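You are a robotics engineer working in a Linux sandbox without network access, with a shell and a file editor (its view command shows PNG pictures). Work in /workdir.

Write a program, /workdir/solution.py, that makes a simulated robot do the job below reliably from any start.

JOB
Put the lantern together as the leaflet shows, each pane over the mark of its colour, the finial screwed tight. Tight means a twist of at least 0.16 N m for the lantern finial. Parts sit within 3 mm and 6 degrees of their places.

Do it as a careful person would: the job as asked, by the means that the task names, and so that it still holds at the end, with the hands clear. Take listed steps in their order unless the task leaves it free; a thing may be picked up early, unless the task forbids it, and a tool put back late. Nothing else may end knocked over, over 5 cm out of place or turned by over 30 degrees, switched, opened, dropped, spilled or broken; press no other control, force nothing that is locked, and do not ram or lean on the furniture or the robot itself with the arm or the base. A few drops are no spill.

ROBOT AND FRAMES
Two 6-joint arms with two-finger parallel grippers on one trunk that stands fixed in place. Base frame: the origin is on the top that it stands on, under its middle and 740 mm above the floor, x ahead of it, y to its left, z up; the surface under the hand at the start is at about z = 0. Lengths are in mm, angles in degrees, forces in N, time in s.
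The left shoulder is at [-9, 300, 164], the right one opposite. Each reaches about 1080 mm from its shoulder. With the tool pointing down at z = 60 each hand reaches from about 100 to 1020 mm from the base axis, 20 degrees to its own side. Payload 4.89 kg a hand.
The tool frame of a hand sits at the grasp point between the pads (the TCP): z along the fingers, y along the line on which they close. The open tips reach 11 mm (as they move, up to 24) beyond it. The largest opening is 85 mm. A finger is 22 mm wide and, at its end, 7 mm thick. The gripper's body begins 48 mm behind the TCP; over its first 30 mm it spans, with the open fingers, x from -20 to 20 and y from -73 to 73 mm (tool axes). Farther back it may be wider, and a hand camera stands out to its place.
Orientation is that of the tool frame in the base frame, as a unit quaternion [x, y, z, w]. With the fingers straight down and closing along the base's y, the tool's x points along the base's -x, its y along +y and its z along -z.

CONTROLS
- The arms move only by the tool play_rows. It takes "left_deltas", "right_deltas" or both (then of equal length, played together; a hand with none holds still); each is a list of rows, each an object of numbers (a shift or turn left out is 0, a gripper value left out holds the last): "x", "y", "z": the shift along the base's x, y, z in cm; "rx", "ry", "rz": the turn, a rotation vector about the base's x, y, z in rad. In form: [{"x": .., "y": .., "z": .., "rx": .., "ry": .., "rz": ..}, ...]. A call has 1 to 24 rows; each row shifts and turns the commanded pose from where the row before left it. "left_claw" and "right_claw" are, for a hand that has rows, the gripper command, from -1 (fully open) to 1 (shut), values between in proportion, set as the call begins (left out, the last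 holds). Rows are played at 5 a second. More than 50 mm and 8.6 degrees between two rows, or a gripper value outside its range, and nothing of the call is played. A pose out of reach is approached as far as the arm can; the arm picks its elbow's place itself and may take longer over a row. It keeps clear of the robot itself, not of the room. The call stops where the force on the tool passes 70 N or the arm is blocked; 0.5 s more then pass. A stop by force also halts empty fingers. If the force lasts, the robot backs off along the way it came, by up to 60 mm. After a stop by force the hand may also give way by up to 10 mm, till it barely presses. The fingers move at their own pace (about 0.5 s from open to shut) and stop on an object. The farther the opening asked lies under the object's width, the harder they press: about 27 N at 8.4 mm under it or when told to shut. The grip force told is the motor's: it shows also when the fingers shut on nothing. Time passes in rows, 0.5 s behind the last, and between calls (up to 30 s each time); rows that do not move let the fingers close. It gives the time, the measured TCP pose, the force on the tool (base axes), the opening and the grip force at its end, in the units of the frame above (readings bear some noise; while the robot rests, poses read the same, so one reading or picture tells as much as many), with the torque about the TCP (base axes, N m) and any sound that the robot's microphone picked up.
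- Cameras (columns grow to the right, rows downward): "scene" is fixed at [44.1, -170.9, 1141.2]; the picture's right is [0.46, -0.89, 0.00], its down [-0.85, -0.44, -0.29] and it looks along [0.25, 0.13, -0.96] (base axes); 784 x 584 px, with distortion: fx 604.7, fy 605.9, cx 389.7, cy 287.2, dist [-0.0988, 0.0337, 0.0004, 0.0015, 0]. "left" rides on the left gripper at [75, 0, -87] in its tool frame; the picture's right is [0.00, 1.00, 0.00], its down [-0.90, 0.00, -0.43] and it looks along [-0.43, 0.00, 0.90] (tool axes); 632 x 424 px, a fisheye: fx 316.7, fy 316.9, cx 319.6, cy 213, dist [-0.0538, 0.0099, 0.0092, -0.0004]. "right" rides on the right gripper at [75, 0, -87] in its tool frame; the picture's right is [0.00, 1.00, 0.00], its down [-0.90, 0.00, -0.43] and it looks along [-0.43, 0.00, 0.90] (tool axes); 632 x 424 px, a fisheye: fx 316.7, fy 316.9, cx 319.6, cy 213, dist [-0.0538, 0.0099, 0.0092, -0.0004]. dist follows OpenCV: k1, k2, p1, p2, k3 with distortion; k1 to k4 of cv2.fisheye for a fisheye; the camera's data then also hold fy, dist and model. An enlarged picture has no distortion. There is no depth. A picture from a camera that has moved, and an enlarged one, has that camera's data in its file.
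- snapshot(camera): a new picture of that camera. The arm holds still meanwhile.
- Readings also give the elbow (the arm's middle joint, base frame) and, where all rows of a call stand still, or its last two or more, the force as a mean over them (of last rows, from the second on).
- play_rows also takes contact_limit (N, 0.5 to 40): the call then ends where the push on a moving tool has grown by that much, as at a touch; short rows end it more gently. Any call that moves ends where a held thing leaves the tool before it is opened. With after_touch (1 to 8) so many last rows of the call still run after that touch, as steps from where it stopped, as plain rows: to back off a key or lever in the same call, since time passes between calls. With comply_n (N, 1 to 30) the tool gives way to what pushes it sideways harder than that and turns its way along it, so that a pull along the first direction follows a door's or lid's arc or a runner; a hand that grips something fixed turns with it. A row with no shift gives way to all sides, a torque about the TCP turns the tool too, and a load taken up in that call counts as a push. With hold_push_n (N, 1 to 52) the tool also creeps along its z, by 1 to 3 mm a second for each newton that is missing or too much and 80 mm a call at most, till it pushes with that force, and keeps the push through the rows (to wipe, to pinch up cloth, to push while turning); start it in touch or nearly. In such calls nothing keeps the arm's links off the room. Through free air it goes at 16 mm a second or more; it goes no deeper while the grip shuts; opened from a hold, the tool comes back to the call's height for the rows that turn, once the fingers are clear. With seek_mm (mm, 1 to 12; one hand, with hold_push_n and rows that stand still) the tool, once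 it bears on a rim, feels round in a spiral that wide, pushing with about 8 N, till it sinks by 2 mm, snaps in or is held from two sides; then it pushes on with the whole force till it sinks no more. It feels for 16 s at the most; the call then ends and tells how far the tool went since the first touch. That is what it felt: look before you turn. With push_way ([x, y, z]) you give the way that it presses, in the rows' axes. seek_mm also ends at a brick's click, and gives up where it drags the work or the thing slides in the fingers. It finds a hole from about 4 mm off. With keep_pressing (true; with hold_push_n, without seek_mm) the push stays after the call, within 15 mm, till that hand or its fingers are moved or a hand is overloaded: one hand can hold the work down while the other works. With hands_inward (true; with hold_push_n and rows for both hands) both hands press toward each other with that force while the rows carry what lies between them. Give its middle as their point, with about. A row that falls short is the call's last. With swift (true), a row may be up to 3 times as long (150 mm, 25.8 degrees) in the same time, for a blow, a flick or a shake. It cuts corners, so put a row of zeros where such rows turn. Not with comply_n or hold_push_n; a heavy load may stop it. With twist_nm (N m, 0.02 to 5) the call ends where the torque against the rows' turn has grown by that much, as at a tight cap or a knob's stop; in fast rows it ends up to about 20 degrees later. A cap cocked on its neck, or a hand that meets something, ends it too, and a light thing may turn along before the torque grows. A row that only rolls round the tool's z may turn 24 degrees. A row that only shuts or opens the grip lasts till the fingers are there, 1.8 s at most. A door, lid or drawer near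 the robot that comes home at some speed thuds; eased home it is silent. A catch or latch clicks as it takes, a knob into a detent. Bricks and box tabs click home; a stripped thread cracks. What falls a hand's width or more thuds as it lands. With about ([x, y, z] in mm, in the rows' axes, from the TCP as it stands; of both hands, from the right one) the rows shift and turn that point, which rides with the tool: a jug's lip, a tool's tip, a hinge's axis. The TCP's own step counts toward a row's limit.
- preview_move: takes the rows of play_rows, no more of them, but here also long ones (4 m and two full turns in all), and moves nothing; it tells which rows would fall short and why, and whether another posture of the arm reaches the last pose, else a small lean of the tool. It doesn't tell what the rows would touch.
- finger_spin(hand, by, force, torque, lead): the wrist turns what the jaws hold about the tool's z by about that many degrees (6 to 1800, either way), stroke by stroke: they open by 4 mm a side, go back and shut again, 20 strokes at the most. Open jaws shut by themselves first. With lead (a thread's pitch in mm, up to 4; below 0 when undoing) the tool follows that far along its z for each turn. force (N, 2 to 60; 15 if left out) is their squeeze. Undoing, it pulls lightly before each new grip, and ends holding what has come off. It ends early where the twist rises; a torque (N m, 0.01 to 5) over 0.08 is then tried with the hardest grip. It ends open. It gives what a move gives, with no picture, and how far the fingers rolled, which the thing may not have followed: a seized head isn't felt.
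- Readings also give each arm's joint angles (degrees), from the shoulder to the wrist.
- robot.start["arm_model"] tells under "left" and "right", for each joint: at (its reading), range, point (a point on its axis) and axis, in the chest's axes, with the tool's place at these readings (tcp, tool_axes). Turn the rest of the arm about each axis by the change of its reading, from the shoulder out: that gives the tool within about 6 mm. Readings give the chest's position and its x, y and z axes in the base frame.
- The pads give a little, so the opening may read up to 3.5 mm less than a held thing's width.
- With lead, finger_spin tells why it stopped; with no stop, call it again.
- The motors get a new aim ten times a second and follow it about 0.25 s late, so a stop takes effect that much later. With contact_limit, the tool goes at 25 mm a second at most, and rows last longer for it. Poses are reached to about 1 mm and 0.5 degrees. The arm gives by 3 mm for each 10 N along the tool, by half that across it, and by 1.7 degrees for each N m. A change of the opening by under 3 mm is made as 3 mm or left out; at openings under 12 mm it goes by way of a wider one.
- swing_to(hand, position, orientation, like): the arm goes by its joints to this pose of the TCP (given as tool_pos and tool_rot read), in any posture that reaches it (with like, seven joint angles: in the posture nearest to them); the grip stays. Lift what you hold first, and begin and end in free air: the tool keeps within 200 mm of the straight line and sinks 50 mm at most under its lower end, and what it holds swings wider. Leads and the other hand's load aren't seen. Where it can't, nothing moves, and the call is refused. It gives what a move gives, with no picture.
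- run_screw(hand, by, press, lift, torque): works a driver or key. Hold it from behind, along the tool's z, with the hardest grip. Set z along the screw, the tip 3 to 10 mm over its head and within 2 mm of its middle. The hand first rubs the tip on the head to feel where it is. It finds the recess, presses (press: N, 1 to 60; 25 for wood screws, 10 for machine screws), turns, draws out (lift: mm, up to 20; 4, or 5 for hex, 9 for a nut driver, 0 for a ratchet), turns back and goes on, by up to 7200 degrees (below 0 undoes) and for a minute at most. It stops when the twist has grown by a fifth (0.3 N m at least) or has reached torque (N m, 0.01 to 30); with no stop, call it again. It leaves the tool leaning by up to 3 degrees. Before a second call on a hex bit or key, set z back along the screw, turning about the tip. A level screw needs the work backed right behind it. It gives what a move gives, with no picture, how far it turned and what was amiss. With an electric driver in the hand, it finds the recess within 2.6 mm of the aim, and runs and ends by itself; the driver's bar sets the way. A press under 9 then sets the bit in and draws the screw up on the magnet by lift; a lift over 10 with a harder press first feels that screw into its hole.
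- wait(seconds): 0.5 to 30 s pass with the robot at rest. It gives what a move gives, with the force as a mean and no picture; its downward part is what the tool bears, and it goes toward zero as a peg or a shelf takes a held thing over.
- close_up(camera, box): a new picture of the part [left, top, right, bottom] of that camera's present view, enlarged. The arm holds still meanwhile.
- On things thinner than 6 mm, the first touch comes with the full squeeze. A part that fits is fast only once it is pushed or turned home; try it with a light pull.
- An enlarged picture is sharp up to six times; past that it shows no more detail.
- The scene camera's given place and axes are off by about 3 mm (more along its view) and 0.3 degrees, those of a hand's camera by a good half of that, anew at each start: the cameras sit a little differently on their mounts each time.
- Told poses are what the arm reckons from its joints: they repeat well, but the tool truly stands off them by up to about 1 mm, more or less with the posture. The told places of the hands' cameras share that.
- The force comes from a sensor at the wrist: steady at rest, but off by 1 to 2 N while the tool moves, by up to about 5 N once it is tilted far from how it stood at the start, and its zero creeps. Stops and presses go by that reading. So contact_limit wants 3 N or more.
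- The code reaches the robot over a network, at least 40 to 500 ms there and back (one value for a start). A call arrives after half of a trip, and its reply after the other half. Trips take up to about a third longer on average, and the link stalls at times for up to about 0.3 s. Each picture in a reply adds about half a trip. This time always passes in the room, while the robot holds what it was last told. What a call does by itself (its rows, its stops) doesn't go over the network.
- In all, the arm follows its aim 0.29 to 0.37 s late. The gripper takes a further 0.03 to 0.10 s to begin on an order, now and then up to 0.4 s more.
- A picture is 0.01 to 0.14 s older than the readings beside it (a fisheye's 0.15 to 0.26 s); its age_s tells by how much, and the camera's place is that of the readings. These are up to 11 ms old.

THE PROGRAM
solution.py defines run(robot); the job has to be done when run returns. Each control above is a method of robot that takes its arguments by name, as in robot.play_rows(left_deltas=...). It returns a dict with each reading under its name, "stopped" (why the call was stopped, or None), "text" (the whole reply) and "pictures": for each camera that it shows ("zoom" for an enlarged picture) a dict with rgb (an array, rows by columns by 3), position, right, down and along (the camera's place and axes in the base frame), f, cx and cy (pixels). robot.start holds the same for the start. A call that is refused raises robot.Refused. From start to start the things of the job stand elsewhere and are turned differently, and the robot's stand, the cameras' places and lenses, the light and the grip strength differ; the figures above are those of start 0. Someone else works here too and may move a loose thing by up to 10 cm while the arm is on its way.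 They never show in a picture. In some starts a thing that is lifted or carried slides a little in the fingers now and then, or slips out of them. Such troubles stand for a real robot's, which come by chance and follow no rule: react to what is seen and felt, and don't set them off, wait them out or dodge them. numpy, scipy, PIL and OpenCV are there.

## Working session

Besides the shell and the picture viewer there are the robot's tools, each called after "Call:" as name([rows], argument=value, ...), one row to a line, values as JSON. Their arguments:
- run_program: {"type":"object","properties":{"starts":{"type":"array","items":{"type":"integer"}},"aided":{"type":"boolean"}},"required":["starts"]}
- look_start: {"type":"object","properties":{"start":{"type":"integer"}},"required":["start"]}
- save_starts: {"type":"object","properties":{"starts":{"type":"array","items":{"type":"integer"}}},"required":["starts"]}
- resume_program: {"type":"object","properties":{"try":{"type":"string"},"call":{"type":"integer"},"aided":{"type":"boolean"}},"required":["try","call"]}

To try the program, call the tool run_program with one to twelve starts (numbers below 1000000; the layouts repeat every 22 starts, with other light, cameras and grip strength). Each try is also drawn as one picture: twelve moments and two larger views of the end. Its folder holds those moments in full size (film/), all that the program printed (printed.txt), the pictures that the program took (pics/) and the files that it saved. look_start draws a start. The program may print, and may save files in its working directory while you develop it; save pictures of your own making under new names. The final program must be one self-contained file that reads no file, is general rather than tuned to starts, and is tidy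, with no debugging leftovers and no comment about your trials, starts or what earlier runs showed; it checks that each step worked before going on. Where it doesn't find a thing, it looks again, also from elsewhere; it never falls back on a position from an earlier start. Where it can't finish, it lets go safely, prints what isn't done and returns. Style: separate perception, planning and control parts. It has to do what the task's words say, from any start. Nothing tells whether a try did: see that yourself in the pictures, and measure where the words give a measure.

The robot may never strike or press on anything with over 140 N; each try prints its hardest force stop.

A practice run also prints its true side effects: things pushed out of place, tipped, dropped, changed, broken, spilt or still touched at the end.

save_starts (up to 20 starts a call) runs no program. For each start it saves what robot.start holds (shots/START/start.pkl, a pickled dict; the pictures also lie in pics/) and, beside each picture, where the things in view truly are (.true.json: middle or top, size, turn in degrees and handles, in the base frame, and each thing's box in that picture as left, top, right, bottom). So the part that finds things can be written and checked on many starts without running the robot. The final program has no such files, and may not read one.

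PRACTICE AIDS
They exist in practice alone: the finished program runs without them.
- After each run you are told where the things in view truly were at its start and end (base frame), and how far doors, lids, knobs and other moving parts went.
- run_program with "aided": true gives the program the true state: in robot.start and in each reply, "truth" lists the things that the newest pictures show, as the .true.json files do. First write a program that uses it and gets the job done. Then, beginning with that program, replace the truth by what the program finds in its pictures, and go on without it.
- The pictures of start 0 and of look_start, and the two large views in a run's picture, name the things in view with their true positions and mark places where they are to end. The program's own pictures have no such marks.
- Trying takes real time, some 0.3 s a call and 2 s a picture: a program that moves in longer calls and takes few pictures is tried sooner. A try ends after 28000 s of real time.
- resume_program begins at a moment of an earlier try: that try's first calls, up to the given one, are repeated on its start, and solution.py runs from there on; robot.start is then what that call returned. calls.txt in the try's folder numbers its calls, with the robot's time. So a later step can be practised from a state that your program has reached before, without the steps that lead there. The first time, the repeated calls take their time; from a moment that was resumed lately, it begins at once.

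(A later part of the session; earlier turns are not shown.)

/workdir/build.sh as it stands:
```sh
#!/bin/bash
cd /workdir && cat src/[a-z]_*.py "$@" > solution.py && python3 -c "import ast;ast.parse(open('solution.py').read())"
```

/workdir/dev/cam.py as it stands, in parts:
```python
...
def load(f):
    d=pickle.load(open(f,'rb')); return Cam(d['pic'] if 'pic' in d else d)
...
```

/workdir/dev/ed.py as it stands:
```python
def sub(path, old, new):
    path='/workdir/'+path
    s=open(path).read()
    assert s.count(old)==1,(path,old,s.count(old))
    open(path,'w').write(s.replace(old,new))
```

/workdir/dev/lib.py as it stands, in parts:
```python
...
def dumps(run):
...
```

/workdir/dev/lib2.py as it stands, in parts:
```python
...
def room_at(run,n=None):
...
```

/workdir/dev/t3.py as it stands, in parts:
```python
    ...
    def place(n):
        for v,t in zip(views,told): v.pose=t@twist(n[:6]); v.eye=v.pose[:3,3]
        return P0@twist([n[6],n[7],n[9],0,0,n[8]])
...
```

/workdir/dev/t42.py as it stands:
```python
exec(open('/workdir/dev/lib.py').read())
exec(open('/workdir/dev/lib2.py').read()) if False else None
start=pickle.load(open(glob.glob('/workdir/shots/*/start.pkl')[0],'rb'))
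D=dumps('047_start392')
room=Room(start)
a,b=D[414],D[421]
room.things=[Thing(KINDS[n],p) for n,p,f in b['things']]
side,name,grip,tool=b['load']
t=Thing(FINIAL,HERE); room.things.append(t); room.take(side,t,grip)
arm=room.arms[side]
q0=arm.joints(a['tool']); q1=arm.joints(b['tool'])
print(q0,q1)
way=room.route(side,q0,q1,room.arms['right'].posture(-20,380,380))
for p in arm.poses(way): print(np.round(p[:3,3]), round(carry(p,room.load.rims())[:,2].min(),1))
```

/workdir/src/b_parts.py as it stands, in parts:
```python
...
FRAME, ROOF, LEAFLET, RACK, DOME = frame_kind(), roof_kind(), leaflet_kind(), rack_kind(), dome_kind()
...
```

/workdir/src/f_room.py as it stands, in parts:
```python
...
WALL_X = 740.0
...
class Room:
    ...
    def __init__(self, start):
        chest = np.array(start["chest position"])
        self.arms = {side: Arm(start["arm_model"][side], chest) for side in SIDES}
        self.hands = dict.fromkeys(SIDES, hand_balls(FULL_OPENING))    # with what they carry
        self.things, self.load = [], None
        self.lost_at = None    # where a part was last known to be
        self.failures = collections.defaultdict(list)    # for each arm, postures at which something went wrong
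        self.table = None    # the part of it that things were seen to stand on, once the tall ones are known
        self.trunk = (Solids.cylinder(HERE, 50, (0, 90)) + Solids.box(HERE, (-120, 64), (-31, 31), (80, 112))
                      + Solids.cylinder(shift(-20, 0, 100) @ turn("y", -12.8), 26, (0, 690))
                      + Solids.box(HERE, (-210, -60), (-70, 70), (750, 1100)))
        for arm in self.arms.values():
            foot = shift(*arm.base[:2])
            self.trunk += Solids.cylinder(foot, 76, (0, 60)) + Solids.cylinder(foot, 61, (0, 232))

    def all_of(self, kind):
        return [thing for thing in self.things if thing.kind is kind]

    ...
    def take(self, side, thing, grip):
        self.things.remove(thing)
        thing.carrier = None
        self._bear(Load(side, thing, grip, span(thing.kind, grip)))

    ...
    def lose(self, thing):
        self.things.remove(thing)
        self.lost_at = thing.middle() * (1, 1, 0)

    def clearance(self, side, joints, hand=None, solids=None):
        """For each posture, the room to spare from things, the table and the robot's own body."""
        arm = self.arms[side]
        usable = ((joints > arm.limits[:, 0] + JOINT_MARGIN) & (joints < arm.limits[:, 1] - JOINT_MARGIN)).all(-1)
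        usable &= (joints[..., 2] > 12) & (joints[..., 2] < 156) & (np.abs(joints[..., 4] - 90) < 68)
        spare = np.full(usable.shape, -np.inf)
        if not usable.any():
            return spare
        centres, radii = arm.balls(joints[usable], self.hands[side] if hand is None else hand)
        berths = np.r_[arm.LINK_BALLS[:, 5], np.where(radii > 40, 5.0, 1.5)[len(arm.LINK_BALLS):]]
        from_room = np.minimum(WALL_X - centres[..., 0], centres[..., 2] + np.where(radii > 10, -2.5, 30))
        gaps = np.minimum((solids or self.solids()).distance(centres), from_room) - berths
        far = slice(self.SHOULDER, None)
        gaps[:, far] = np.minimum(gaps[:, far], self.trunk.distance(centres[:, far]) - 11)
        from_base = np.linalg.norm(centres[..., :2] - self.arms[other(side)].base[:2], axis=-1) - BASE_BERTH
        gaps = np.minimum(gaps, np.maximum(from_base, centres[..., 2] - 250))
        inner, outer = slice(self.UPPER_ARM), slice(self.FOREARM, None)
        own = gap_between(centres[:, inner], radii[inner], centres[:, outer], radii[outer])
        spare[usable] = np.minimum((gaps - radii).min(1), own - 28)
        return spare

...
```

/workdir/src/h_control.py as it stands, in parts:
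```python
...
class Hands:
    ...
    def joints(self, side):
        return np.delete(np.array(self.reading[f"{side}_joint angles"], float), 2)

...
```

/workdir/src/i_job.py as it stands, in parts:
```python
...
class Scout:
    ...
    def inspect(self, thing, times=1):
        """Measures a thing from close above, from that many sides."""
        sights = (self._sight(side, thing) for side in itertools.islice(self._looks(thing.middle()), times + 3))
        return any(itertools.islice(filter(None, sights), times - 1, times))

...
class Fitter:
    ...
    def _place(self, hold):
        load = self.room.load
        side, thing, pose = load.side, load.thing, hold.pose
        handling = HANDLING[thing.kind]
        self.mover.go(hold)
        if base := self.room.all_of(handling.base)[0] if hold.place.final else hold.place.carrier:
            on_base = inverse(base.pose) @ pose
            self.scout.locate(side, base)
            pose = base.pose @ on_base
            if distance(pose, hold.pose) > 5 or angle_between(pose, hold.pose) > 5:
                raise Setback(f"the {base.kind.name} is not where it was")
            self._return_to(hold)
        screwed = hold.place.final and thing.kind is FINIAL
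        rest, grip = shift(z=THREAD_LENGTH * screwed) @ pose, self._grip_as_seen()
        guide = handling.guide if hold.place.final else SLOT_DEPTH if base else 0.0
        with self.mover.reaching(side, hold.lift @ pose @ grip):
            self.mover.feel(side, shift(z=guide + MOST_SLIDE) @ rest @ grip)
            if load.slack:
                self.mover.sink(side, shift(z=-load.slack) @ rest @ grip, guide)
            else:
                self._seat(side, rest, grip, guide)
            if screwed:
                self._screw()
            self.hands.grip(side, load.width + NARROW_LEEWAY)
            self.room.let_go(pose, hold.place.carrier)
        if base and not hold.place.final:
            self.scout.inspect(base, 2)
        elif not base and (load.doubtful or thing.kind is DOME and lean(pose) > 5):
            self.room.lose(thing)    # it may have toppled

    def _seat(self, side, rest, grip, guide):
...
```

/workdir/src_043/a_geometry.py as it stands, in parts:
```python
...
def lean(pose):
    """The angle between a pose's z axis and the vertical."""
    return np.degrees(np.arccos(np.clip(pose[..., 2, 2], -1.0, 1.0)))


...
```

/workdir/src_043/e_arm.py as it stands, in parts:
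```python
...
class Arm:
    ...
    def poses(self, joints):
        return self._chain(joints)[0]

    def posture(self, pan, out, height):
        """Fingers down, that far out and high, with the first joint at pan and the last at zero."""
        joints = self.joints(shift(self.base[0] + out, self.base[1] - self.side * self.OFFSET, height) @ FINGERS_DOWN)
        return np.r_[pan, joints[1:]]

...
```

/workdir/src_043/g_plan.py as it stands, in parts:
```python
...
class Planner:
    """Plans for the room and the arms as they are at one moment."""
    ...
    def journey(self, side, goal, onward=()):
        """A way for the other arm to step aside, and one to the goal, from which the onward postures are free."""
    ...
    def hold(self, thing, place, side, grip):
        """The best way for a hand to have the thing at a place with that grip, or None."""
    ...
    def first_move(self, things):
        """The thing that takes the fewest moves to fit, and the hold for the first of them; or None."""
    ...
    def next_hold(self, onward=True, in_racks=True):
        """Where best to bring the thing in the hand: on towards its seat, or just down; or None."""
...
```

```bash
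cd /workdir; cat > /tmp/e1.py <<'E'
exec(open('/workdir/dev/ed.py').read())
sub('src/f_room.py','''        """For each posture, the room to spare from things, the table and the robot's own body."""
''','''        """For each posture, the room to spare all round; the fingers of a given hand may come down to the table."""
''')
sub('src/f_room.py','''        from_room = np.minimum(WALL_X - centres[..., 0], centres[..., 2] + np.where(radii > 10, -2.5, 30))
''','''        over_table = centres[..., 2] + np.where((radii > 10) | (hand is None), -2.5, 30)
        from_room = np.minimum(WALL_X - centres[..., 0], over_table)
''')
sub('src/f_room.py','''    # for each arm, postures at which something went wrong''','''    # for each arm, postures that did not get a part home''')
sub('src/i_job.py','''        if base and not hold.place.final:
            self.scout.inspect(base, 2)
        elif not base and (load.doubtful or thing.kind is DOME and lean(pose) > 5):
            self.room.lose(thing)    # it may have toppled
''','''        if not hold.place.final:
            self.room.failures[side].append(hold.postures[0])
            if base:
                self.scout.inspect(base, 2)
            elif load.doubtful or thing.kind is DOME and lean(pose) > 5:
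                self.room.lose(thing)    # it may have toppled
''')
E
python3 /tmp/e1.py; python3 dev/t42.py; awk 'length>120' src/*.py; cat dev/t33.py
```

```text
[-6.5683048  25.59651045 99.76160856 94.26300212 55.41123008 43.32766081] [ 25.34008743  22.65883487 126.86811108 179.37921384 125.89924888
  45.37997917]
[574. 206. 118.] 90.2
[574. 206. 138.] 110.2
[567. 204. 120.] 90.4
[563. 203. 105.] 72.2
[561. 203.  91.] 56.3
[560. 203.  79.] 43.0
[561. 204.  70.] 32.8
[563. 204.  64.] 26.0
[566. 204.  62.] 22.8
[569. 203.  62.] 23.6
[572. 202.  66.] 28.4
[574. 200.  74.] 37.3
[574. 198.  85.] 50.2
[572. 196. 100.] 67.0
[566. 194. 118.] 87.4
[558. 193. 138.] 110.7
[558. 193. 118.] 90.6
[558. 193.  98.] 70.6
exec(open('/workdir/dev/lib2.py').read())
start=pickle.load(open('/workdir/shots/0/start.pkl','rb'))
for s in map(int,sys.argv[1:]):
    R=Room(start); R.things=layout(s); t0=time.time()
    for t in R.things:
        if t.kind in PANES.values(): t.carrier=min(R.all_of(RACK),key=lambda r:distance(r.pose,t.pose))
    R.outline_table(); post={sd:R.arms[sd].posture(-20,380,380) for sd in SIDES}; out=[]
    if plan:=Planner(R,post).frame_drag():
        out.append(f'drag {plan[0].side} {plan[1][:2,3].round()} yaw{heading(plan[0].grip):.0f}'); fr=R.all_of(FRAME)[0]; R.relocate(fr,plan[1]@fr.pose)
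    for kind in STEPS:
        txt=[]
        for _ in range(4):
            mv=Planner(R,post).first_move(R.loose(kind))
            if not mv: txt.append('NONE'); break
            thing,h=mv; R.take(h.side,thing,h.grip); post[h.side]=h.postures[-1]
            n=Planner(R,post).next_hold()
            if not n: txt.append('NOPUT'); R.let_go(h.pose); break
            txt.append(f"{h.side[0]}{180-lean(h.grip):.0f}"); R.let_go(n.pose,n.place.carrier); post[h.side]=R.arms[h.side].posture(-20,380,380)
            if n.place.final: break
        out.append(kind.name[:3]+':'+'>'.join(txt))
    print(s,' '.join(out),f'{time.time()-t0:.0f}s',flush=True)
```

```bash
cd /workdir; ./build.sh dev/log.py; python3 -c "import ast;ast.parse(open('solution.py').read())"
```

```text
(no output)
```

Call:
run_program(starts=[404,405,406,407,408,409,410,411,412,413,414,415], aided=true)

```text
start 404: the program ran to its end; ended at 1267 s after 398 calls; force stops 0; side effects: none; picture: runs/048_start404/film.png
truly, at the start (base frame, mm): lantern frame middle [280.0, -78.0, 58.0], turned 82.0 degrees; lantern pane middle [275.0, -251.0, 58.0], turned 0.0 degrees; lantern pane middle [267.0, 178.0, 58.0], turned -15.0 degrees; lantern roof middle [423.0, 419.0, 61.0], turned -126.0 degrees; lantern pane middle [254.0, 132.0, 58.0], turned -15.0 degrees; lantern pane middle [275.0, -203.0, 58.0], turned 0.0 degrees; lantern candle middle [384.0, -209.0, 36.0], turned 134.0 degrees; lantern pane middle [279.0, 224.0, 58.0], turned -15.0 degrees; lantern pane middle [275.0, -299.0, 58.0], turned 0.0 degrees; lantern pane middle [291.0, 271.0, 58.0], turned -15.0 degrees; candle cup middle [129.0, -306.0, 15.0], turned 25.0 degrees; lantern dome middle [479.0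, -443.0, 17.0], turned -113.0 degrees; lantern pane middle [275.0, -347.0, 58.0], turned 0.0 degrees; lantern finial middle [309.0, -515.0, 13.0], turned 100.0 degrees; leaflet middle [610.0, 26.0, 133.0], turned -99.0 degrees; pane holder middle [273.0, 201.0, 14.0], turned -105.0 degrees
truly, at the end (base frame, mm): lantern frame middle [280.0, -79.0, 58.0], turned 82.0 degrees; lantern pane middle [341.0, -87.0, 70.0], turned 82.0 degrees; lantern pane middle [243.0, -29.0, 70.0], turned 37.0 degrees; lantern roof middle [280.0, -79.0, 168.0], turned 129.0 degrees; lantern pane middle [219.0, -71.0, 70.0], turned -98.0 degrees; lantern pane middle [329.0, -42.0, 70.0], turned -53.0 degrees; lantern candle middle [280.0, -78.0, 65.0], turned 155.0 degrees; lantern pane middle [289.0, -18.0, 70.0], turned -8.0 degrees; lantern pane middle [318.0, -128.0, 70.0], turned 37.0 degrees; lantern pane middle [230.0, -116.0, 70.0], turned -53.0 degrees; candle cup middle [280.0, -79.0, 39.0], turned 45.0 degrees; lantern dome middle [280.0, -79.0, 199.0], turned -15.0 degrees; lantern pane middle [272.0, -140.0, 70.0], turned 172.0 degrees; lantern finial middle [280.0, -79.0, 235.0], turned 41.0 degrees; pane holder middle [275.0, -275.0, 14.0], turned -90.0 degrees
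dome: the dome is not where it was

start 405: the program ran to its end; ended at 1309 s after 381 calls; force stops 0; side effects: none; picture: runs/048_start405/film.png
truly, at the start (base frame, mm): lantern frame middle [343.0, -117.0, 58.0], turned -8.0 degrees; lantern pane middle [280.0, -299.0, 58.0], turned -4.0 degrees; lantern pane middle [332.0, 78.0, 58.0], turned 12.0 degrees; lantern roof middle [350.0, 364.0, 61.0], turned -94.0 degrees; lantern pane middle [342.0, 31.0, 58.0], turned 12.0 degrees; lantern pane middle [283.0, -251.0, 58.0], turned -4.0 degrees; lantern candle middle [455.0, -266.0, 36.0], turned 150.0 degrees; lantern pane middle [322.0, 125.0, 58.0], turned 12.0 degrees; lantern pane middle [277.0, -347.0, 58.0], turned -4.0 degrees; lantern pane middle [312.0, 172.0, 58.0], turned 12.0 degrees; candle cup middle [368.0, -331.0, 15.0], turned -6.0 degrees; lantern dome middle [183.0, -211.0, 17.0], turned -103.0 degrees; lantern pane middle [274.0, -395.0, 58.0], turned -4.0 degrees; lantern finial middle [300.0, -448.0, 13.0], turned 88.0 degrees; pane holder middle [327.0, 101.0, 14.0], turned -78.0 degrees; leaflet middle [639.0, -108.0, 133.0], turned -97.0 degrees
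truly, at the end (base frame, mm): lantern frame middle [343.0, -117.0, 58.0], turned -8.0 degrees; lantern pane middle [335.0, -178.0, 70.0], turned -8.0 degrees; lantern pane middle [393.0, -80.0, 70.0], turned -53.0 degrees; lantern roof middle [343.0, -118.0, 168.0], turned -143.0 degrees; lantern pane middle [352.0, -55.0, 70.0], turned -8.0 degrees; lantern pane middle [381.0, -167.0, 70.0], turned 37.0 degrees; lantern candle middle [343.0, -117.0, 65.0], turned -172.0 degrees; lantern pane middle [405.0, -126.0, 70.0], turned 82.0 degrees; lantern pane middle [294.0, -155.0, 70.0], turned -53.0 degrees; lantern pane middle [306.0, -67.0, 70.0], turned 37.0 degrees; candle cup middle [343.0, -117.0, 39.0], turned 1.0 degrees; lantern dome middle [344.0, -118.0, 199.0], turned -70.0 degrees; lantern pane middle [282.0, -109.0, 70.0], turned -98.0 degrees; lantern finial middle [343.0, -118.0, 235.0], turned -129.0 degrees; pane holder middle [279.0, -323.0, 14.0], turned -94.0 degrees
cup: the fingers did not get down to it
cup: the cup is not where it was

start 406: the program ran to its end; ended at 1263 s after 379 calls; force stops 0; side effects: none; picture: runs/048_start406/film.png
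truly, at the start (base frame, mm): lantern frame middle [218.0, 208.0, 58.0], turned 55.0 degrees; lantern pane middle [224.0, -7.0, 58.0], turned -6.0 degrees; lantern pane middle [275.0, 401.0, 58.0], turned 0.0 degrees; lantern roof middle [200.0, 649.0, 61.0], turned 7.0 degrees; lantern pane middle [275.0, 353.0, 58.0], turned 0.0 degrees; lantern pane middle [229.0, 40.0, 58.0], turned -6.0 degrees; lantern candle middle [510.0, -313.0, 36.0], turned 9.0 degrees; lantern pane middle [275.0, 449.0, 58.0], turned 0.0 degrees; lantern pane middle [219.0, -55.0, 58.0], turned -6.0 degrees; lantern pane middle [275.0, 497.0, 58.0], turned 0.0 degrees; candle cup middle [499.0, -39.0, 15.0], turned 178.0 degrees; lantern dome middle [417.0, -226.0, 17.0], turned -39.0 degrees; lantern pane middle [215.0, -103.0, 58.0], turned -6.0 degrees; lantern finial middle [412.0, 8.0, 13.0], turned -43.0 degrees; pane holder middle [275.0, 425.0, 14.0], turned -90.0 degrees; leaflet middle [578.0, 296.0, 133.0], turned -104.0 degrees
truly, at the end (base frame, mm): lantern frame middle [282.0, 192.0, 58.0], turned 55.0 degrees; lantern pane middle [332.0, 157.0, 70.0], turned 55.0 degrees; lantern pane middle [272.0, 253.0, 70.0], turned -170.0 degrees; lantern roof middle [282.0, 192.0, 168.0], turned -124.0 degrees; lantern pane middle [232.0, 227.0, 70.0], turned 55.0 degrees; lantern pane middle [342.0, 202.0, 70.0], turned -80.0 degrees; lantern candle middle [282.0, 192.0, 65.0], turned 64.0 degrees; lantern pane middle [318.0, 243.0, 70.0], turned -35.0 degrees; lantern pane middle [293.0, 131.0, 70.0], turned 10.0 degrees; lantern pane middle [221.0, 181.0, 70.0], turned -80.0 degrees; candle cup middle [282.0, 192.0, 39.0], turned -154.0 degrees; lantern dome middle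 [281.0, 192.0, 199.0], turned 42.0 degrees; lantern pane middle [247.0, 141.0, 70.0], turned -35.0 degrees; lantern finial middle [282.0, 192.0, 235.0], turned -81.0 degrees; leaflet middle [578.0, 296.0, 133.0], turned -104.0 degrees; pane holder middle [275.0, 425.0, 14.0], turned -90.0 degrees

start 407: the program ran to its end; ended at 1271 s after 402 calls; force stops 0; side effects: none; picture: runs/048_start407/film.png
truly, at the start (base frame, mm): lantern frame middle [344.0, 3.0, 58.0], turned 99.0 degrees; lantern pane middle [249.0, -203.0, 58.0], turned -2.0 degrees; lantern pane middle [166.0, 169.0, 58.0], turned 12.0 degrees; lantern roof middle [301.0, 410.0, 61.0], turned -62.0 degrees; lantern pane middle [175.0, 122.0, 58.0], turned 12.0 degrees; lantern pane middle [251.0, -155.0, 58.0], turned -2.0 degrees; lantern candle middle [415.0, -198.0, 36.0], turned -141.0 degrees; lantern pane middle [156.0, 216.0, 58.0], turned 12.0 degrees; lantern pane middle [247.0, -251.0, 58.0], turned -2.0 degrees; lantern pane middle [146.0, 263.0, 58.0], turned 12.0 degrees; candle cup middle [66.0, -254.0, 15.0], turned -52.0 degrees; lantern dome middle [450.0, -387.0, 17.0], turned 103.0 degrees; lantern pane middle [245.0, -299.0, 58.0], turned -2.0 degrees; lantern finial middle [343.0, -281.0, 13.0], turned 17.0 degrees; leaflet middle [579.0, 17.0, 133.0], turned -89.0 degrees; pane holder middle [161.0, 192.0, 14.0], turned -78.0 degrees
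truly, at the end (base frame, mm): lantern frame middle [344.0, 3.0, 58.0], turned 99.0 degrees; lantern pane middle [283.0, -7.0, 70.0], turned 99.0 degrees; lantern pane middle [293.0, 40.0, 70.0], turned 54.0 degrees; lantern roof middle [344.0, 3.0, 168.0], turned -82.0 degrees; lantern pane middle [405.0, 14.0, 70.0], turned -81.0 degrees; lantern pane middle [308.0, -48.0, 70.0], turned -36.0 degrees; lantern candle middle [344.0, 3.0, 65.0], turned -145.0 degrees; lantern pane middle [354.0, -58.0, 70.0], turned 9.0 degrees; lantern pane middle [394.0, -32.0, 70.0], turned 54.0 degrees; lantern pane middle [380.0, 53.0, 70.0], turned -36.0 degrees; candle cup middle [344.0, 3.0, 39.0], turned 10.0 degrees; lantern dome middle [343.0, 3.0, 199.0], turned 121.0 degrees; lantern pane middle [334.0, 65.0, 70.0], turned 9.0 degrees; lantern finial middle [344.0, 3.0, 235.0], turned 101.0 degrees
blue pane: it slipped out of the fingers

start 408: the program ran to its end; ended at 1263 s after 397 calls; force stops 0; side effects: none; picture: runs/048_start408/film.png
truly, at the start (base frame, mm): lantern frame middle [235.0, -156.0, 58.0], turned 13.0 degrees; lantern pane middle [279.0, -352.0, 58.0], turned 37.0 degrees; lantern pane middle [136.0, 53.0, 58.0], turned 20.0 degrees; lantern roof middle [270.0, 374.0, 61.0], turned -117.0 degrees; lantern pane middle [152.0, 8.0, 58.0], turned 20.0 degrees; lantern pane middle [250.0, -314.0, 58.0], turned 37.0 degrees; lantern candle middle [75.0, -671.0, 36.0], turned 6.0 degrees; lantern pane middle [119.0, 98.0, 58.0], turned 20.0 degrees; lantern pane middle [308.0, -391.0, 58.0], turned 37.0 degrees; lantern pane middle [103.0, 143.0, 58.0], turned 20.0 degrees; candle cup middle [496.0, -605.0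, 15.0], turned -154.0 degrees; lantern dome middle [412.0, -527.0, 17.0], turned -66.0 degrees; lantern pane middle [337.0, -429.0, 58.0], turned 37.0 degrees; lantern finial middle [144.0, -582.0, 13.0], turned -28.0 degrees; leaflet middle [509.0, -173.0, 133.0], turned -84.0 degrees; pane holder middle [293.0, -371.0, 14.0], turned -53.0 degrees
truly, at the end (base frame, mm): lantern frame middle [235.0, -155.0, 58.0], turned 13.0 degrees; lantern pane middle [249.0, -215.0, 70.0], turned 13.0 degrees; lantern pane middle [267.0, -102.0, 70.0], turned -32.0 degrees; lantern roof middle [235.0, -155.0, 168.0], turned -167.0 degrees; lantern pane middle [220.0, -94.0, 70.0], turned 13.0 degrees; lantern pane middle [288.0, -187.0, 70.0], turned 58.0 degrees; lantern pane middle [296.0, -140.0, 70.0], turned -77.0 degrees; lantern pane middle [202.0, -207.0, 70.0], turned -32.0 degrees; lantern pane middle [182.0, -122.0, 70.0], turned 58.0 degrees; lantern dome middle [235.0, -155.0, 199.0], turned 19.0 degrees; lantern pane middle [175.0, -168.0, 70.0], turned 103.0 degrees; lantern finial middle [235.0, -155.0, 235.0], turned 137.0 degrees; leaflet middle [509.0, -173.0, 133.0], turned -84.0 degrees; pane holder middle [293.0, -371.0, 14.0], turned -53.0 degrees
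cup: the fingers did not close on it
cup: the cup is not where it was

start 409: the program ran to its end; ended at 1256 s after 381 calls; force stops 0; side effects: none; picture: runs/048_start409/film.png
truly, at the start (base frame, mm): lantern frame middle [257.0, 118.0, 58.0], turned 95.0 degrees; lantern pane middle [230.0, -68.0, 58.0], turned 0.0 degrees; lantern pane middle [302.0, 337.0, 58.0], turned -17.0 degrees; lantern roof middle [300.0, 623.0, 61.0], turned -24.0 degrees; lantern pane middle [288.0, 291.0, 58.0], turned -17.0 degrees; lantern pane middle [231.0, -20.0, 58.0], turned 0.0 degrees; lantern candle middle [373.0, -248.0, 36.0], turned 125.0 degrees; lantern pane middle [316.0, 383.0, 58.0], turned -17.0 degrees; lantern pane middle [230.0, -116.0, 58.0], turned 0.0 degrees; lantern pane middle [331.0, 428.0, 58.0], turned -17.0 degrees; candle cup middle [175.0, -337.0, 15.0], turned 118.0 degrees; lantern dome middle [256.0, -236.0, 17.0], turned 96.0 degrees; lantern pane middle [230.0, -164.0, 58.0], turned 0.0 degrees; leaflet middle [518.0, 67.0, 133.0], turned -85.0 degrees; pane holder middle [230.0, -92.0, 14.0], turned -90.0 degrees; pane holder middle [309.0, 360.0, 14.0], turned -107.0 degrees
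truly, at the end (base frame, mm): lantern frame middle [257.0, 117.0, 58.0], turned 95.0 degrees; lantern pane middle [318.0, 122.0, 70.0], turned -85.0 degrees; lantern pane middle [208.0, 157.0, 70.0], turned -130.0 degrees; lantern roof middle [257.0, 117.0, 168.0], turned -84.0 degrees; lantern pane middle [194.0, 112.0, 70.0], turned -85.0 degrees; lantern pane middle [217.0, 69.0, 70.0], turned -40.0 degrees; lantern candle middle [257.0, 116.0, 65.0], turned 144.0 degrees; lantern pane middle [262.0, 55.0, 70.0], turned 5.0 degrees; lantern pane middle [304.0, 78.0, 70.0], turned 50.0 degrees; lantern pane middle [297.0, 164.0, 70.0], turned -40.0 degrees; candle cup middle [257.0, 117.0, 39.0], turned 135.0 degrees; lantern dome middle [257.0, 117.0, 199.0], turned 105.0 degrees; lantern pane middle [252.0, 179.0, 70.0], turned 5.0 degrees; lantern finial middle [257.0, 117.0, 235.0], turned -50.0 degrees; pane holder middle [309.0, 360.0, 14.0], turned -107.0 degrees

start 410: the program ran to its end; ended at 1255 s after 359 calls; force stops 0; side effects: none; picture: runs/048_start410/film.png
truly, at the start (base frame, mm): lantern frame middle [203.0, -9.0, 58.0], turned 1.0 degrees; lantern pane middle [222.0, -212.0, 58.0], turned -19.0 degrees; lantern pane middle [188.0, 168.0, 58.0], turned -22.0 degrees; lantern roof middle [328.0, 397.0, 61.0], turned -94.0 degrees; lantern pane middle [170.0, 124.0, 58.0], turned -22.0 degrees; lantern pane middle [238.0, -167.0, 58.0], turned -19.0 degrees; lantern candle middle [204.0, -411.0, 36.0], turned -81.0 degrees; lantern pane middle [206.0, 213.0, 58.0], turned -22.0 degrees; lantern pane middle [206.0, -257.0, 58.0], turned -19.0 degrees; lantern pane middle [224.0, 257.0, 58.0], turned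 -22.0 degrees; candle cup middle [337.0, -337.0, 15.0], turned 133.0 degrees; lantern dome middle [527.0, -378.0, 17.0], turned 96.0 degrees; lantern pane middle [190.0, -303.0, 58.0], turned -19.0 degrees; lantern finial middle [422.0, -150.0, 13.0], turned 55.0 degrees; leaflet middle [578.0, -85.0, 133.0], turned -86.0 degrees; pane holder middle [197.0, 191.0, 14.0], turned -112.0 degrees
truly, at the end (base frame, mm): lantern frame middle [202.0, -9.0, 58.0], turned 2.0 degrees; lantern pane middle [205.0, -70.0, 70.0], turned 2.0 degrees; lantern pane middle [245.0, 36.0, 70.0], turned -43.0 degrees; lantern roof middle [202.0, -9.0, 168.0], turned 136.0 degrees; lantern pane middle [201.0, 54.0, 70.0], turned 2.0 degrees; lantern pane middle [248.0, -51.0, 70.0], turned 47.0 degrees; lantern candle middle [201.0, -8.0, 65.0], turned -94.0 degrees; lantern pane middle [264.0, -7.0, 70.0], turned 92.0 degrees; lantern pane middle [159.0, -54.0, 70.0], turned -43.0 degrees; lantern pane middle [157.0, 34.0, 70.0], turned 47.0 degrees; candle cup middle [201.0, -9.0, 39.0], turned 106.0 degrees; lantern dome middle [202.0, -9.0, 199.0], turned -168.0 degrees; lantern pane middle [139.0, -11.0, 70.0], turned -88.0 degrees; lantern finial middle [202.0, -9.0, 235.0], turned 43.0 degrees
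dome: the dome is not where it was

start 411: the program ran to its end; ended at 1319 s after 395 calls; force stops 0; side effects: none; picture: runs/048_start411/film.png
truly, at the start (base frame, mm): lantern frame middle [350.0, -89.0, 58.0], turned -61.0 degrees; lantern pane middle [221.0, -293.0, 58.0], turned 3.0 degrees; lantern pane middle [149.0, -14.0, 58.0], turned 3.0 degrees; lantern roof middle [252.0, 408.0, 61.0], turned -31.0 degrees; lantern pane middle [152.0, -62.0, 58.0], turned 3.0 degrees; lantern pane middle [218.0, -245.0, 58.0], turned 3.0 degrees; lantern candle middle [380.0, -342.0, 36.0], turned 100.0 degrees; lantern pane middle [147.0, 34.0, 58.0], turned 3.0 degrees; lantern pane middle [224.0, -341.0, 58.0], turned 3.0 degrees; lantern pane middle [144.0, 82.0, 58.0], turned 3.0 degrees; candle cup middle [301.0, -551.0, 15.0], turned 111.0 degrees; lantern dome middle [380.0, -254.0, 17.0], turned 11.0 degrees; lantern pane middle [226.0, -389.0, 58.0], turned 3.0 degrees; lantern finial middle [350.0, -487.0, 13.0], turned 172.0 degrees; leaflet middle [583.0, -186.0, 133.0], turned -86.0 degrees
truly, at the end (base frame, mm): lantern frame middle [350.0, -89.0, 58.0], turned -61.0 degrees; lantern pane middle [296.0, -119.0, 70.0], turned -61.0 degrees; lantern pane middle [410.0, -105.0, 70.0], turned 74.0 degrees; lantern roof middle [350.0, -89.0, 168.0], turned -60.0 degrees; lantern pane middle [405.0, -58.0, 70.0], turned -61.0 degrees; lantern pane middle [333.0, -148.0, 70.0], turned -16.0 degrees; lantern candle middle [351.0, -88.0, 65.0], turned 146.0 degrees; lantern pane middle [321.0, -34.0, 70.0], turned 29.0 degrees; lantern pane middle [292.0, -71.0, 70.0], turned 74.0 degrees; lantern pane middle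 [367.0, -28.0, 70.0], turned -16.0 degrees; candle cup middle [351.0, -88.0, 39.0], turned 153.0 degrees; lantern dome middle [351.0, -88.0, 199.0], turned 21.0 degrees; lantern pane middle [381.0, -142.0, 70.0], turned 29.0 degrees; lantern finial middle [350.0, -89.0, 235.0], turned 14.0 degrees; leaflet middle [583.0, -186.0, 133.0], turned -86.0 degrees

start 412: the program ran to its end; ended at 1262 s after 359 calls; force stops 0; side effects: none; picture: runs/048_start412/film.png
truly, at the start (base frame, mm): lantern frame middle [223.0, 18.0, 58.0], turned -88.0 degrees; lantern pane middle [334.0, -149.0, 58.0], turned -1.0 degrees; lantern pane middle [384.0, 178.0, 58.0], turned -7.0 degrees; lantern roof middle [213.0, 363.0, 61.0], turned 73.0 degrees; lantern pane middle [378.0, 131.0, 58.0], turned -7.0 degrees; lantern pane middle [335.0, -101.0, 58.0], turned -1.0 degrees; lantern candle middle [150.0, -108.0, 36.0], turned 52.0 degrees; lantern pane middle [390.0, 226.0, 58.0], turned -7.0 degrees; lantern pane middle [333.0, -197.0, 58.0], turned -1.0 degrees; lantern pane middle [396.0, 273.0, 58.0], turned -7.0 degrees; lantern dome middle [323.0, -572.0, 17.0], turned -174.0 degrees; lantern pane middle [332.0, -245.0, 58.0], turned -1.0 degrees; lantern finial middle [306.0, -428.0, 13.0], turned -59.0 degrees; leaflet middle [641.0, 27.0, 133.0], turned -86.0 degrees; pane holder middle [334.0, -173.0, 14.0], turned -91.0 degrees; pane holder middle [387.0, 202.0, 14.0], turned -97.0 degrees
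truly, at the end (base frame, mm): lantern frame middle [222.0, 19.0, 58.0], turned -88.0 degrees; lantern pane middle [161.0, 17.0, 70.0], turned 92.0 degrees; lantern pane middle [176.0, 61.0, 70.0], turned -133.0 degrees; lantern roof middle [222.0, 18.0, 168.0], turned 4.0 degrees; lantern pane middle [284.0, 21.0, 70.0], turned -88.0 degrees; lantern pane middle [180.0, -26.0, 70.0], turned -43.0 degrees; lantern candle middle [222.0, 19.0, 65.0], turned 55.0 degrees; lantern pane middle [220.0, 81.0, 70.0], turned 2.0 degrees; lantern pane middle [269.0, -24.0, 70.0], turned 47.0 degrees; lantern pane middle [264.0, 65.0, 70.0], turned -42.0 degrees; lantern dome middle [222.0, 18.0, 199.0], turned -37.0 degrees; lantern pane middle [225.0, -43.0, 70.0], turned 2.0 degrees; lantern finial middle [222.0, 18.0, 235.0], turned 49.0 degrees; pane holder middle [387.0, 202.0, 14.0], turned -97.0 degrees

start 413: the program ran to its end; ended at 1357 s after 395 calls; force stops 0; side effects: none; picture: runs/048_start413/film.png
truly, at the start (base frame, mm): lantern frame middle [356.0, 42.0, 58.0], turned -104.0 degrees; lantern pane middle [169.0, -168.0, 58.0], turned 33.0 degrees; lantern pane middle [267.0, 260.0, 58.0], turned -20.0 degrees; lantern roof middle [360.0, 551.0, 61.0], turned -178.0 degrees; lantern pane middle [251.0, 215.0, 58.0], turned -20.0 degrees; lantern pane middle [143.0, -128.0, 58.0], turned 33.0 degrees; lantern candle middle [327.0, -257.0, 36.0], turned -23.0 degrees; lantern pane middle [283.0, 305.0, 58.0], turned -20.0 degrees; lantern pane middle [195.0, -209.0, 58.0], turned 33.0 degrees; lantern pane middle [299.0, 350.0, 58.0], turned -20.0 degrees; candle cup middle [196.0, -355.0, 15.0], turned 158.0 degrees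; lantern dome middle [355.0, -461.0, 17.0], turned 172.0 degrees; lantern pane middle [221.0, -249.0, 58.0], turned 33.0 degrees; lantern finial middle [334.0, -345.0, 13.0], turned -37.0 degrees; leaflet middle [574.0, -59.0, 133.0], turned -92.0 degrees
truly, at the end (base frame, mm): lantern frame middle [356.0, 42.0, 58.0], turned -104.0 degrees; lantern pane middle [295.0, 58.0, 70.0], turned 76.0 degrees; lantern pane middle [388.0, -12.0, 70.0], turned 31.0 degrees; lantern roof middle [356.0, 42.0, 168.0], turned 121.0 degrees; lantern pane middle [415.0, 26.0, 70.0], turned -104.0 degrees; lantern pane middle [408.0, 74.0, 70.0], turned 121.0 degrees; lantern candle middle [356.0, 41.0, 65.0], turned 8.0 degrees; lantern pane middle [341.0, -18.0, 70.0], turned -14.0 degrees; lantern pane middle [324.0, 95.0, 70.0], turned 31.0 degrees; lantern pane middle [302.0, 9.0, 70.0], turned -59.0 degrees; candle cup middle [356.0, 42.0, 39.0], turned 172.0 degrees; lantern dome middle [356.0, 41.0, 199.0], turned -173.0 degrees; lantern pane middle [371.0, 103.0, 70.0], turned 166.0 degrees; lantern finial middle [356.0, 42.0, 235.0], turned 160.0 degrees; pane holder middle [275.0, 283.0, 14.0], turned -110.0 degrees
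dome: the dome is not where it was

start 414: the program ran to its end; ended at 3331 s after 871 calls; force stops 0; side effects: ln dome on the floor; picture: runs/048_start414/film.png
truly, at the start (base frame, mm): lantern frame middle [324.0, -61.0, 58.0], turned 23.0 degrees; lantern pane middle [264.0, -255.0, 58.0], turned 8.0 degrees; lantern pane middle [369.0, 146.0, 58.0], turned -29.0 degrees; lantern roof middle [319.0, 423.0, 61.0], turned 76.0 degrees; lantern pane middle [346.0, 104.0, 58.0], turned -29.0 degrees; lantern pane middle [257.0, -208.0, 58.0], turned 8.0 degrees; lantern candle middle [279.0, -425.0, 36.0], turned -174.0 degrees; lantern pane middle [392.0, 188.0, 58.0], turned -29.0 degrees; lantern pane middle [270.0, -303.0, 58.0], turned 8.0 degrees; lantern pane middle [416.0, 230.0, 58.0], turned -29.0 degrees; candle cup middle [416.0, -220.0, 15.0], turned -97.0 degrees; lantern dome middle [232.0, -557.0, 17.0], turned -168.0 degrees; lantern pane middle [277.0, -350.0, 58.0], turned 8.0 degrees; lantern finial middle [117.0, -210.0, 13.0], turned 141.0 degrees; leaflet middle [596.0, -156.0, 133.0], turned -86.0 degrees; pane holder middle [381.0, 167.0, 14.0], turned -119.0 degrees
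truly, at the end (base frame, mm): lantern frame middle [324.0, -61.0, 58.0], turned 23.0 degrees; lantern pane middle [348.0, -119.0, 70.0], turned 23.0 degrees; lantern pane middle [347.0, -4.0, 70.0], turned -22.0 degrees; lantern roof middle [324.0, -61.0, 168.0], turned 68.0 degrees; lantern pane middle [300.0, -5.0, 70.0], turned 23.0 degrees; lantern pane middle [382.0, -84.0, 70.0], turned 68.0 degrees; lantern pane middle [381.0, -37.0, 70.0], turned -67.0 degrees; lantern pane middle [301.0, -119.0, 70.0], turned -22.0 degrees; lantern pane middle [267.0, -86.0, 70.0], turned -67.0 degrees; lantern finial middle [117.0, -210.0, 13.0], turned 141.0 degrees; leaflet middle [596.0, -156.0, 133.0], turned -86.0 degrees; pane holder middle [267.0, -279.0, 14.0], turned -82.0 degrees
cup: the fingers did not close on it
cup: the cup is not where it was
roof: it slipped out of the fingers
dome: it slipped out of the fingers
Stopped: Stuck('no dome is to be found where it can be taken'). Not fitted: dome, finial.

start 415: the program ran to its end; ended at 1140 s after 346 calls; force stops 0; side effects: none; picture: runs/048_start415/film.png
truly, at the start (base frame, mm): lantern frame middle [336.0, 207.0, 58.0], turned -109.0 degrees; lantern pane middle [173.0, -16.0, 58.0], turned -34.0 degrees; lantern pane middle [387.0, 399.0, 58.0], turned 37.0 degrees; lantern roof middle [220.0, 687.0, 61.0], turned -71.0 degrees; lantern pane middle [416.0, 360.0, 58.0], turned 37.0 degrees; lantern pane middle [200.0, 24.0, 58.0], turned -34.0 degrees; lantern candle middle [360.0, 22.0, 36.0], turned -94.0 degrees; lantern pane middle [359.0, 437.0, 58.0], turned 37.0 degrees; lantern pane middle [147.0, -56.0, 58.0], turned -34.0 degrees; lantern pane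 middle [330.0, 475.0, 58.0], turned 37.0 degrees; candle cup middle [375.0, -86.0, 15.0], turned 26.0 degrees; lantern dome middle [312.0, -192.0, 17.0], turned 53.0 degrees; lantern pane middle [120.0, -96.0, 58.0], turned -34.0 degrees; lantern finial middle [267.0, -297.0, 13.0], turned -33.0 degrees; leaflet middle [613.0, 167.0, 133.0], turned -84.0 degrees; pane holder middle [373.0, 418.0, 14.0], turned -53.0 degrees
truly, at the end (base frame, mm): lantern frame middle [336.0, 207.0, 58.0], turned -109.0 degrees; lantern pane middle [395.0, 186.0, 70.0], turned 71.0 degrees; lantern pane middle [310.0, 263.0, 70.0], turned 26.0 degrees; lantern roof middle [336.0, 207.0, 168.0], turned -155.0 degrees; lantern pane middle [278.0, 228.0, 70.0], turned 71.0 degrees; lantern pane middle [392.0, 234.0, 70.0], turned -64.0 degrees; lantern candle middle [335.0, 207.0, 65.0], turned -82.0 degrees; lantern pane middle [316.0, 149.0, 70.0], turned -19.0 degrees; lantern pane middle [363.0, 152.0, 70.0], turned 26.0 degrees; lantern pane middle [281.0, 181.0, 70.0], turned -64.0 degrees; candle cup middle [336.0, 207.0, 39.0], turned 53.0 degrees; lantern dome middle [336.0, 207.0, 199.0], turned 124.0 degrees; lantern pane middle [357.0, 265.0, 70.0], turned -19.0 degrees; lantern finial middle [336.0, 207.0, 235.0], turned 118.0 degrees; pane holder middle [373.0, 418.0, 14.0], turned -53.0 degrees; leaflet middle [613.0, 167.0, 133.0], turned -84.0 degrees
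```

```bash
cd /workdir; python3 dev/rev.py runs/048_start414 | cut -c1-200 | head -40; grep -n "PICK dome" -A12 runs/048_start414/log.txt | cut -c1-200 | head -30; grep -n "PICK dome" -A12 runs/044_start1022/log.txt | cut -c1-200 | head -30
```

```text
===== runs/048_start414 [871] END t=4229
[56] survey done; bad searches 2
[64]   !_take Setback the fingers did not close on it
[66]   measure cup [407.1, -236.2, 18.0] yaw29.8 lean90.0 s0.01 p1.00 v0.95 m-121 bad pic66 err[49.1, 59.8, 3.0] T(yaw-97 tilt0)
[72]   measure cup [402.7, -233.4, 18.0] yaw49.6 lean90.0 s0.02 p1.00 v1.00 m-127 bad pic72 err[44.7, 62.6, 3.0] T(yaw-97 tilt0)
[74]   !_take Setback the cup is not where it was
[179]   sink h4.8 yellow pane
[268]   sink h2.4 blue pane
[301]   STOP play_rows stopped in row 8 (left hand): the held thing left the tool; the commanded pose is now the measured one None
[302]   !slide Setback it slipped out of the fingers
[302]   !_take Setback it slipped out of the fingers
[344]   STOP play_rows stopped in row 5 (right hand): the held thing left the tool; the commanded pose is now the measured one None
[345]   !try_to_go Setback it slipped out of the fingers
[345]   !_place Setback it slipped out of the fingers
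[532] PICK none
[534] PICK none
[534] CLEAR none
[687] PICK none
[687] CLEAR none
[689] PICK none
[689] CLEAR none
[869] PICK none
[869] CLEAR none
[869]   !_choose Stuck no dome is to be found where it can be taken
[869]   !fit Stuck no dome is to be found where it can be taken
[56]cup:r [64]cup:r [74]cup:l [95]candle:l [115]red:l [138]red:l [158]yellow:l [182]yellow:r [205]green:l [227]green:l [249]blue:l [271]blue:l [292]roof:l [312]roof:l [334]dome:r15
276:[334] PICK dome right at [231.0, -557.0, 17.0] tilt15 cost9 q[-69.0, -15.0, 153.0, 124.0, 96.0, -21.0] t=1151
277-[337]   measure dome [231.2, -557.2, 17.0] yaw-1.6 lean0.0 s0.99 p1.00 v1.00 m192 GOOD pic337 err[-0.8, -0.2, -0.0] T(yaw-168 tilt0)
278-[338]   slide off[0.3, -0.3, 0.1] 0.45
279-[340]     feel right touched=False off[0.0, -0.1, 0.5] F[-0.3, -0.4, 2.0]
280-[341]   grip 0 -> 50.4
281-[342] PUT final=True [325.0, -61.0, 182.0] lean0 cost-0 q[31.0, -1.0, 110.0, 97.0, 81.0, 37.0]
282-[344]   STOP play_rows stopped in row 5 (right hand): the held thing left the tool; the commanded pose is now the measured one None
283-[345]   grip 0 -> 0.0
284-[345]   !try_to_go Setback it slipped out of the fingers
285-[345]   !_place Setback it slipped out of the fingers
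286-[348]   fallen1 dome [254.6, -743.6, 19.7] yaw89.4 lean133.8 s0.34 p0.87 v1.00 m-12 bad pic348 err[224.6, -120.6, 740.7] T(yaw-57 tilt140)
287-[349]   fallen1 dome [-99.3, -601.6, 25.0] yaw-49.9 lean107.2 s0.46 p0.98 v1.00 m8 bad pic349 err[-129.3, 21.4, 746.0] T(yaw-57 tilt140)
288-[350]   fallen1 dome [53.0, -783.4, 21.4] yaw39.8 lean128.2 s0.41 p0.79 v1.00 m1 bad pic350 err[23.0, -160.4, 742.4] T(yaw-57 tilt140)
281:[346] PICK dome left at [418.0, -226.0, 17.0] tilt0 cost-9 q[51.0, 43.0, 78.0, 122.0, 90.0, 0.0] t=1111
282-[350]   measure dome [417.2, -226.6, 16.9] yaw-5.1 lean0.0 s1.00 p1.00 v1.00 m185 GOOD pic350 err[0.2, -0.6, -0.1] T(yaw-39 tilt0)
283-[351]   slide off[0.7, -0.3, -0.4] 0.26
284-[353]     feel left touched=False off[-0.6, 0.0, -0.5] F[1.4, 0.5, 1.0]
285-[354]   grip 0 -> 50.4
286-[355]   slide off[0.2, 0.5, -0.3] 0.26
287-[355] PUT final=True [236.0, 178.0, 182.0] lean0 cost-8 q[28.0, -31.0, 133.0, 102.0, 90.0, 44.0]
288-[356]   STOP play_rows stopped in row 6 (left hand): the held thing left the tool; the commanded pose is now the measured one None
289-[357]   grip 0 -> 0.0
290-[357]   !try_to_go Setback it slipped out of the fingers
291-[357]   !_place Setback it slipped out of the fingers
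292-[361]   fallen1 dome [391.8, -502.2, 26.0] yaw-138.8 lean69.2 s0.36 p0.74 v1.00 m-4 bad pic361 err[683.8, -787.2, 749.0] T(yaw138 tilt0)
293-[362]   fallen1 dome [329.1, -506.3, 24.5] yaw-90.4 lean52.8 s0.34 p0.74 v1.00 m-11 bad pic362 err[621.1, -791.3, 747.5] T(yaw138 tilt0)
```

View /workdir/runs/048_start414/film.png

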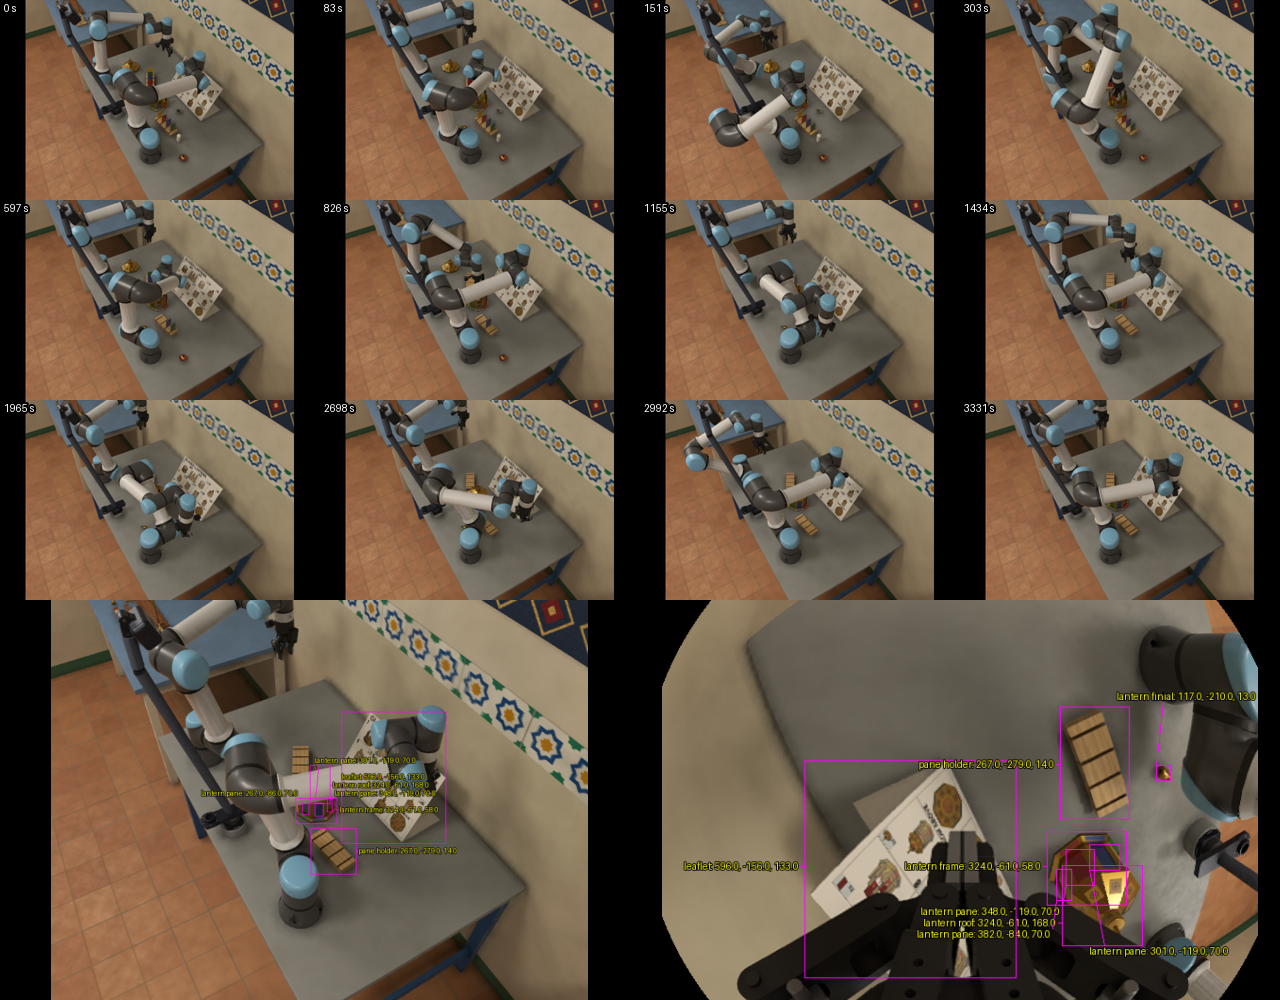

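```bash
cd /workdir; cat > dev/t43.py <<'E'
exec(open('/workdir/dev/lib2.py').read())
R=room_at('048_start414',337); D=dumps('048_start414'); d=D[337]
side='right'; arm=R.arms[side]
t=R.all_of(DOME)[0]
q0=arm.joints(d['tool']); post={'right':q0,'left':R.arms['left'].posture(-20,380,380)}
th,h=Planner(R,post).first_move([t]); print(h.side,h.postures.round(0), h.lift[:3,3])
R.take(h.side,th,h.grip); post[side]=h.postures[-1]
P=Planner(R,post); n=P.next_hold(); a,way=P.journey(side,n.postures[-1],n.postures)
for q,p in list(zip(way,arm.poses(way)))[:12]: print(q.round(0),np.round(p[:3,3]), R.clearance(side,q[None]).round(1), round(180-lean(p)))
E
python3 dev/t43.py; grep -h "slipped out\|slid down" runs/04[0-8]_*/printed.txt | sort | uniq -c; ls -d runs/04[0-8]_* | wc -l; grep -h "slipped out\|slid down" runs/0[23]*/printed.txt | sort | uniq -c;  ls -d runs/0[23]* | wc -l
```

```text
right [[-69. -15. 153. 124.  96. -21.]
 [-69. -19. 151. 117.  96. -21.]
 [-69. -23. 148. 111.  96. -21.]
 [-69. -26. 146. 105.  96. -21.]] [ 0.  0. 70.]
[-69. -29. 141.  99.  96. -21.] [ 234. -563.  129.] [15.4] 15
[-69. -31. 137.  92.  96. -21.] [ 234. -563.  162.] [15.9] 15
[-69. -33. 133.  86.  96. -21.] [ 233. -559.  195.] [16.4] 15
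[-69. -33. 129.  86.  94. -21.] [ 244. -576.  221.] [16.2] 12
[-69. -32. 125.  85.  93. -21.] [ 255. -592.  247.] [16.] 9
[-69. -31. 122.  85.  92. -21.] [ 266. -606.  274.] [15.9] 6
[-69. -30. 118.  85.  91. -21.] [ 277. -620.  302.] [15.7] 3
[-69. -30. 114.  84.  90. -21.] [ 286. -632.  330.] [15.6] 0
[-62. -30. 114.  84.  90. -17.] [ 311. -603.  330.] [15.6] 0
[-55. -30. 114.  84.  90. -13.] [ 332. -570.  330.] [15.6] 0
[-47. -30. 114.  84.  90.  -9.] [ 348. -536.  330.] [15.6] 0
[-40. -30. 114.  84.  90.  -5.] [ 360. -499.  330.] [15.6] 0
      1 blue pane: it slipped out of the fingers
     12 dome: it slipped out of the fingers
      1 finial: it slid down in the fingers
     14 finial: it slipped out of the fingers
      6 green pane: it slipped out of the fingers
      1 red pane: it slipped out of the fingers
      7 roof: it slid down in the fingers
      8 roof: it slipped out of the fingers
      4 yellow pane: it slipped out of the fingers
65
      3 blue pane: it slipped out of the fingers
      1 candle: it slipped out of the fingers
      1 cup: it slipped out of the fingers
      3 finial: it slipped out of the fingers
      1 green pane: it slipped out of the fingers
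      1 red pane: it slipped out of the fingers
      3 roof: it slipped out of the fingers
      3 yellow pane: it slipped out of the fingers
111
```

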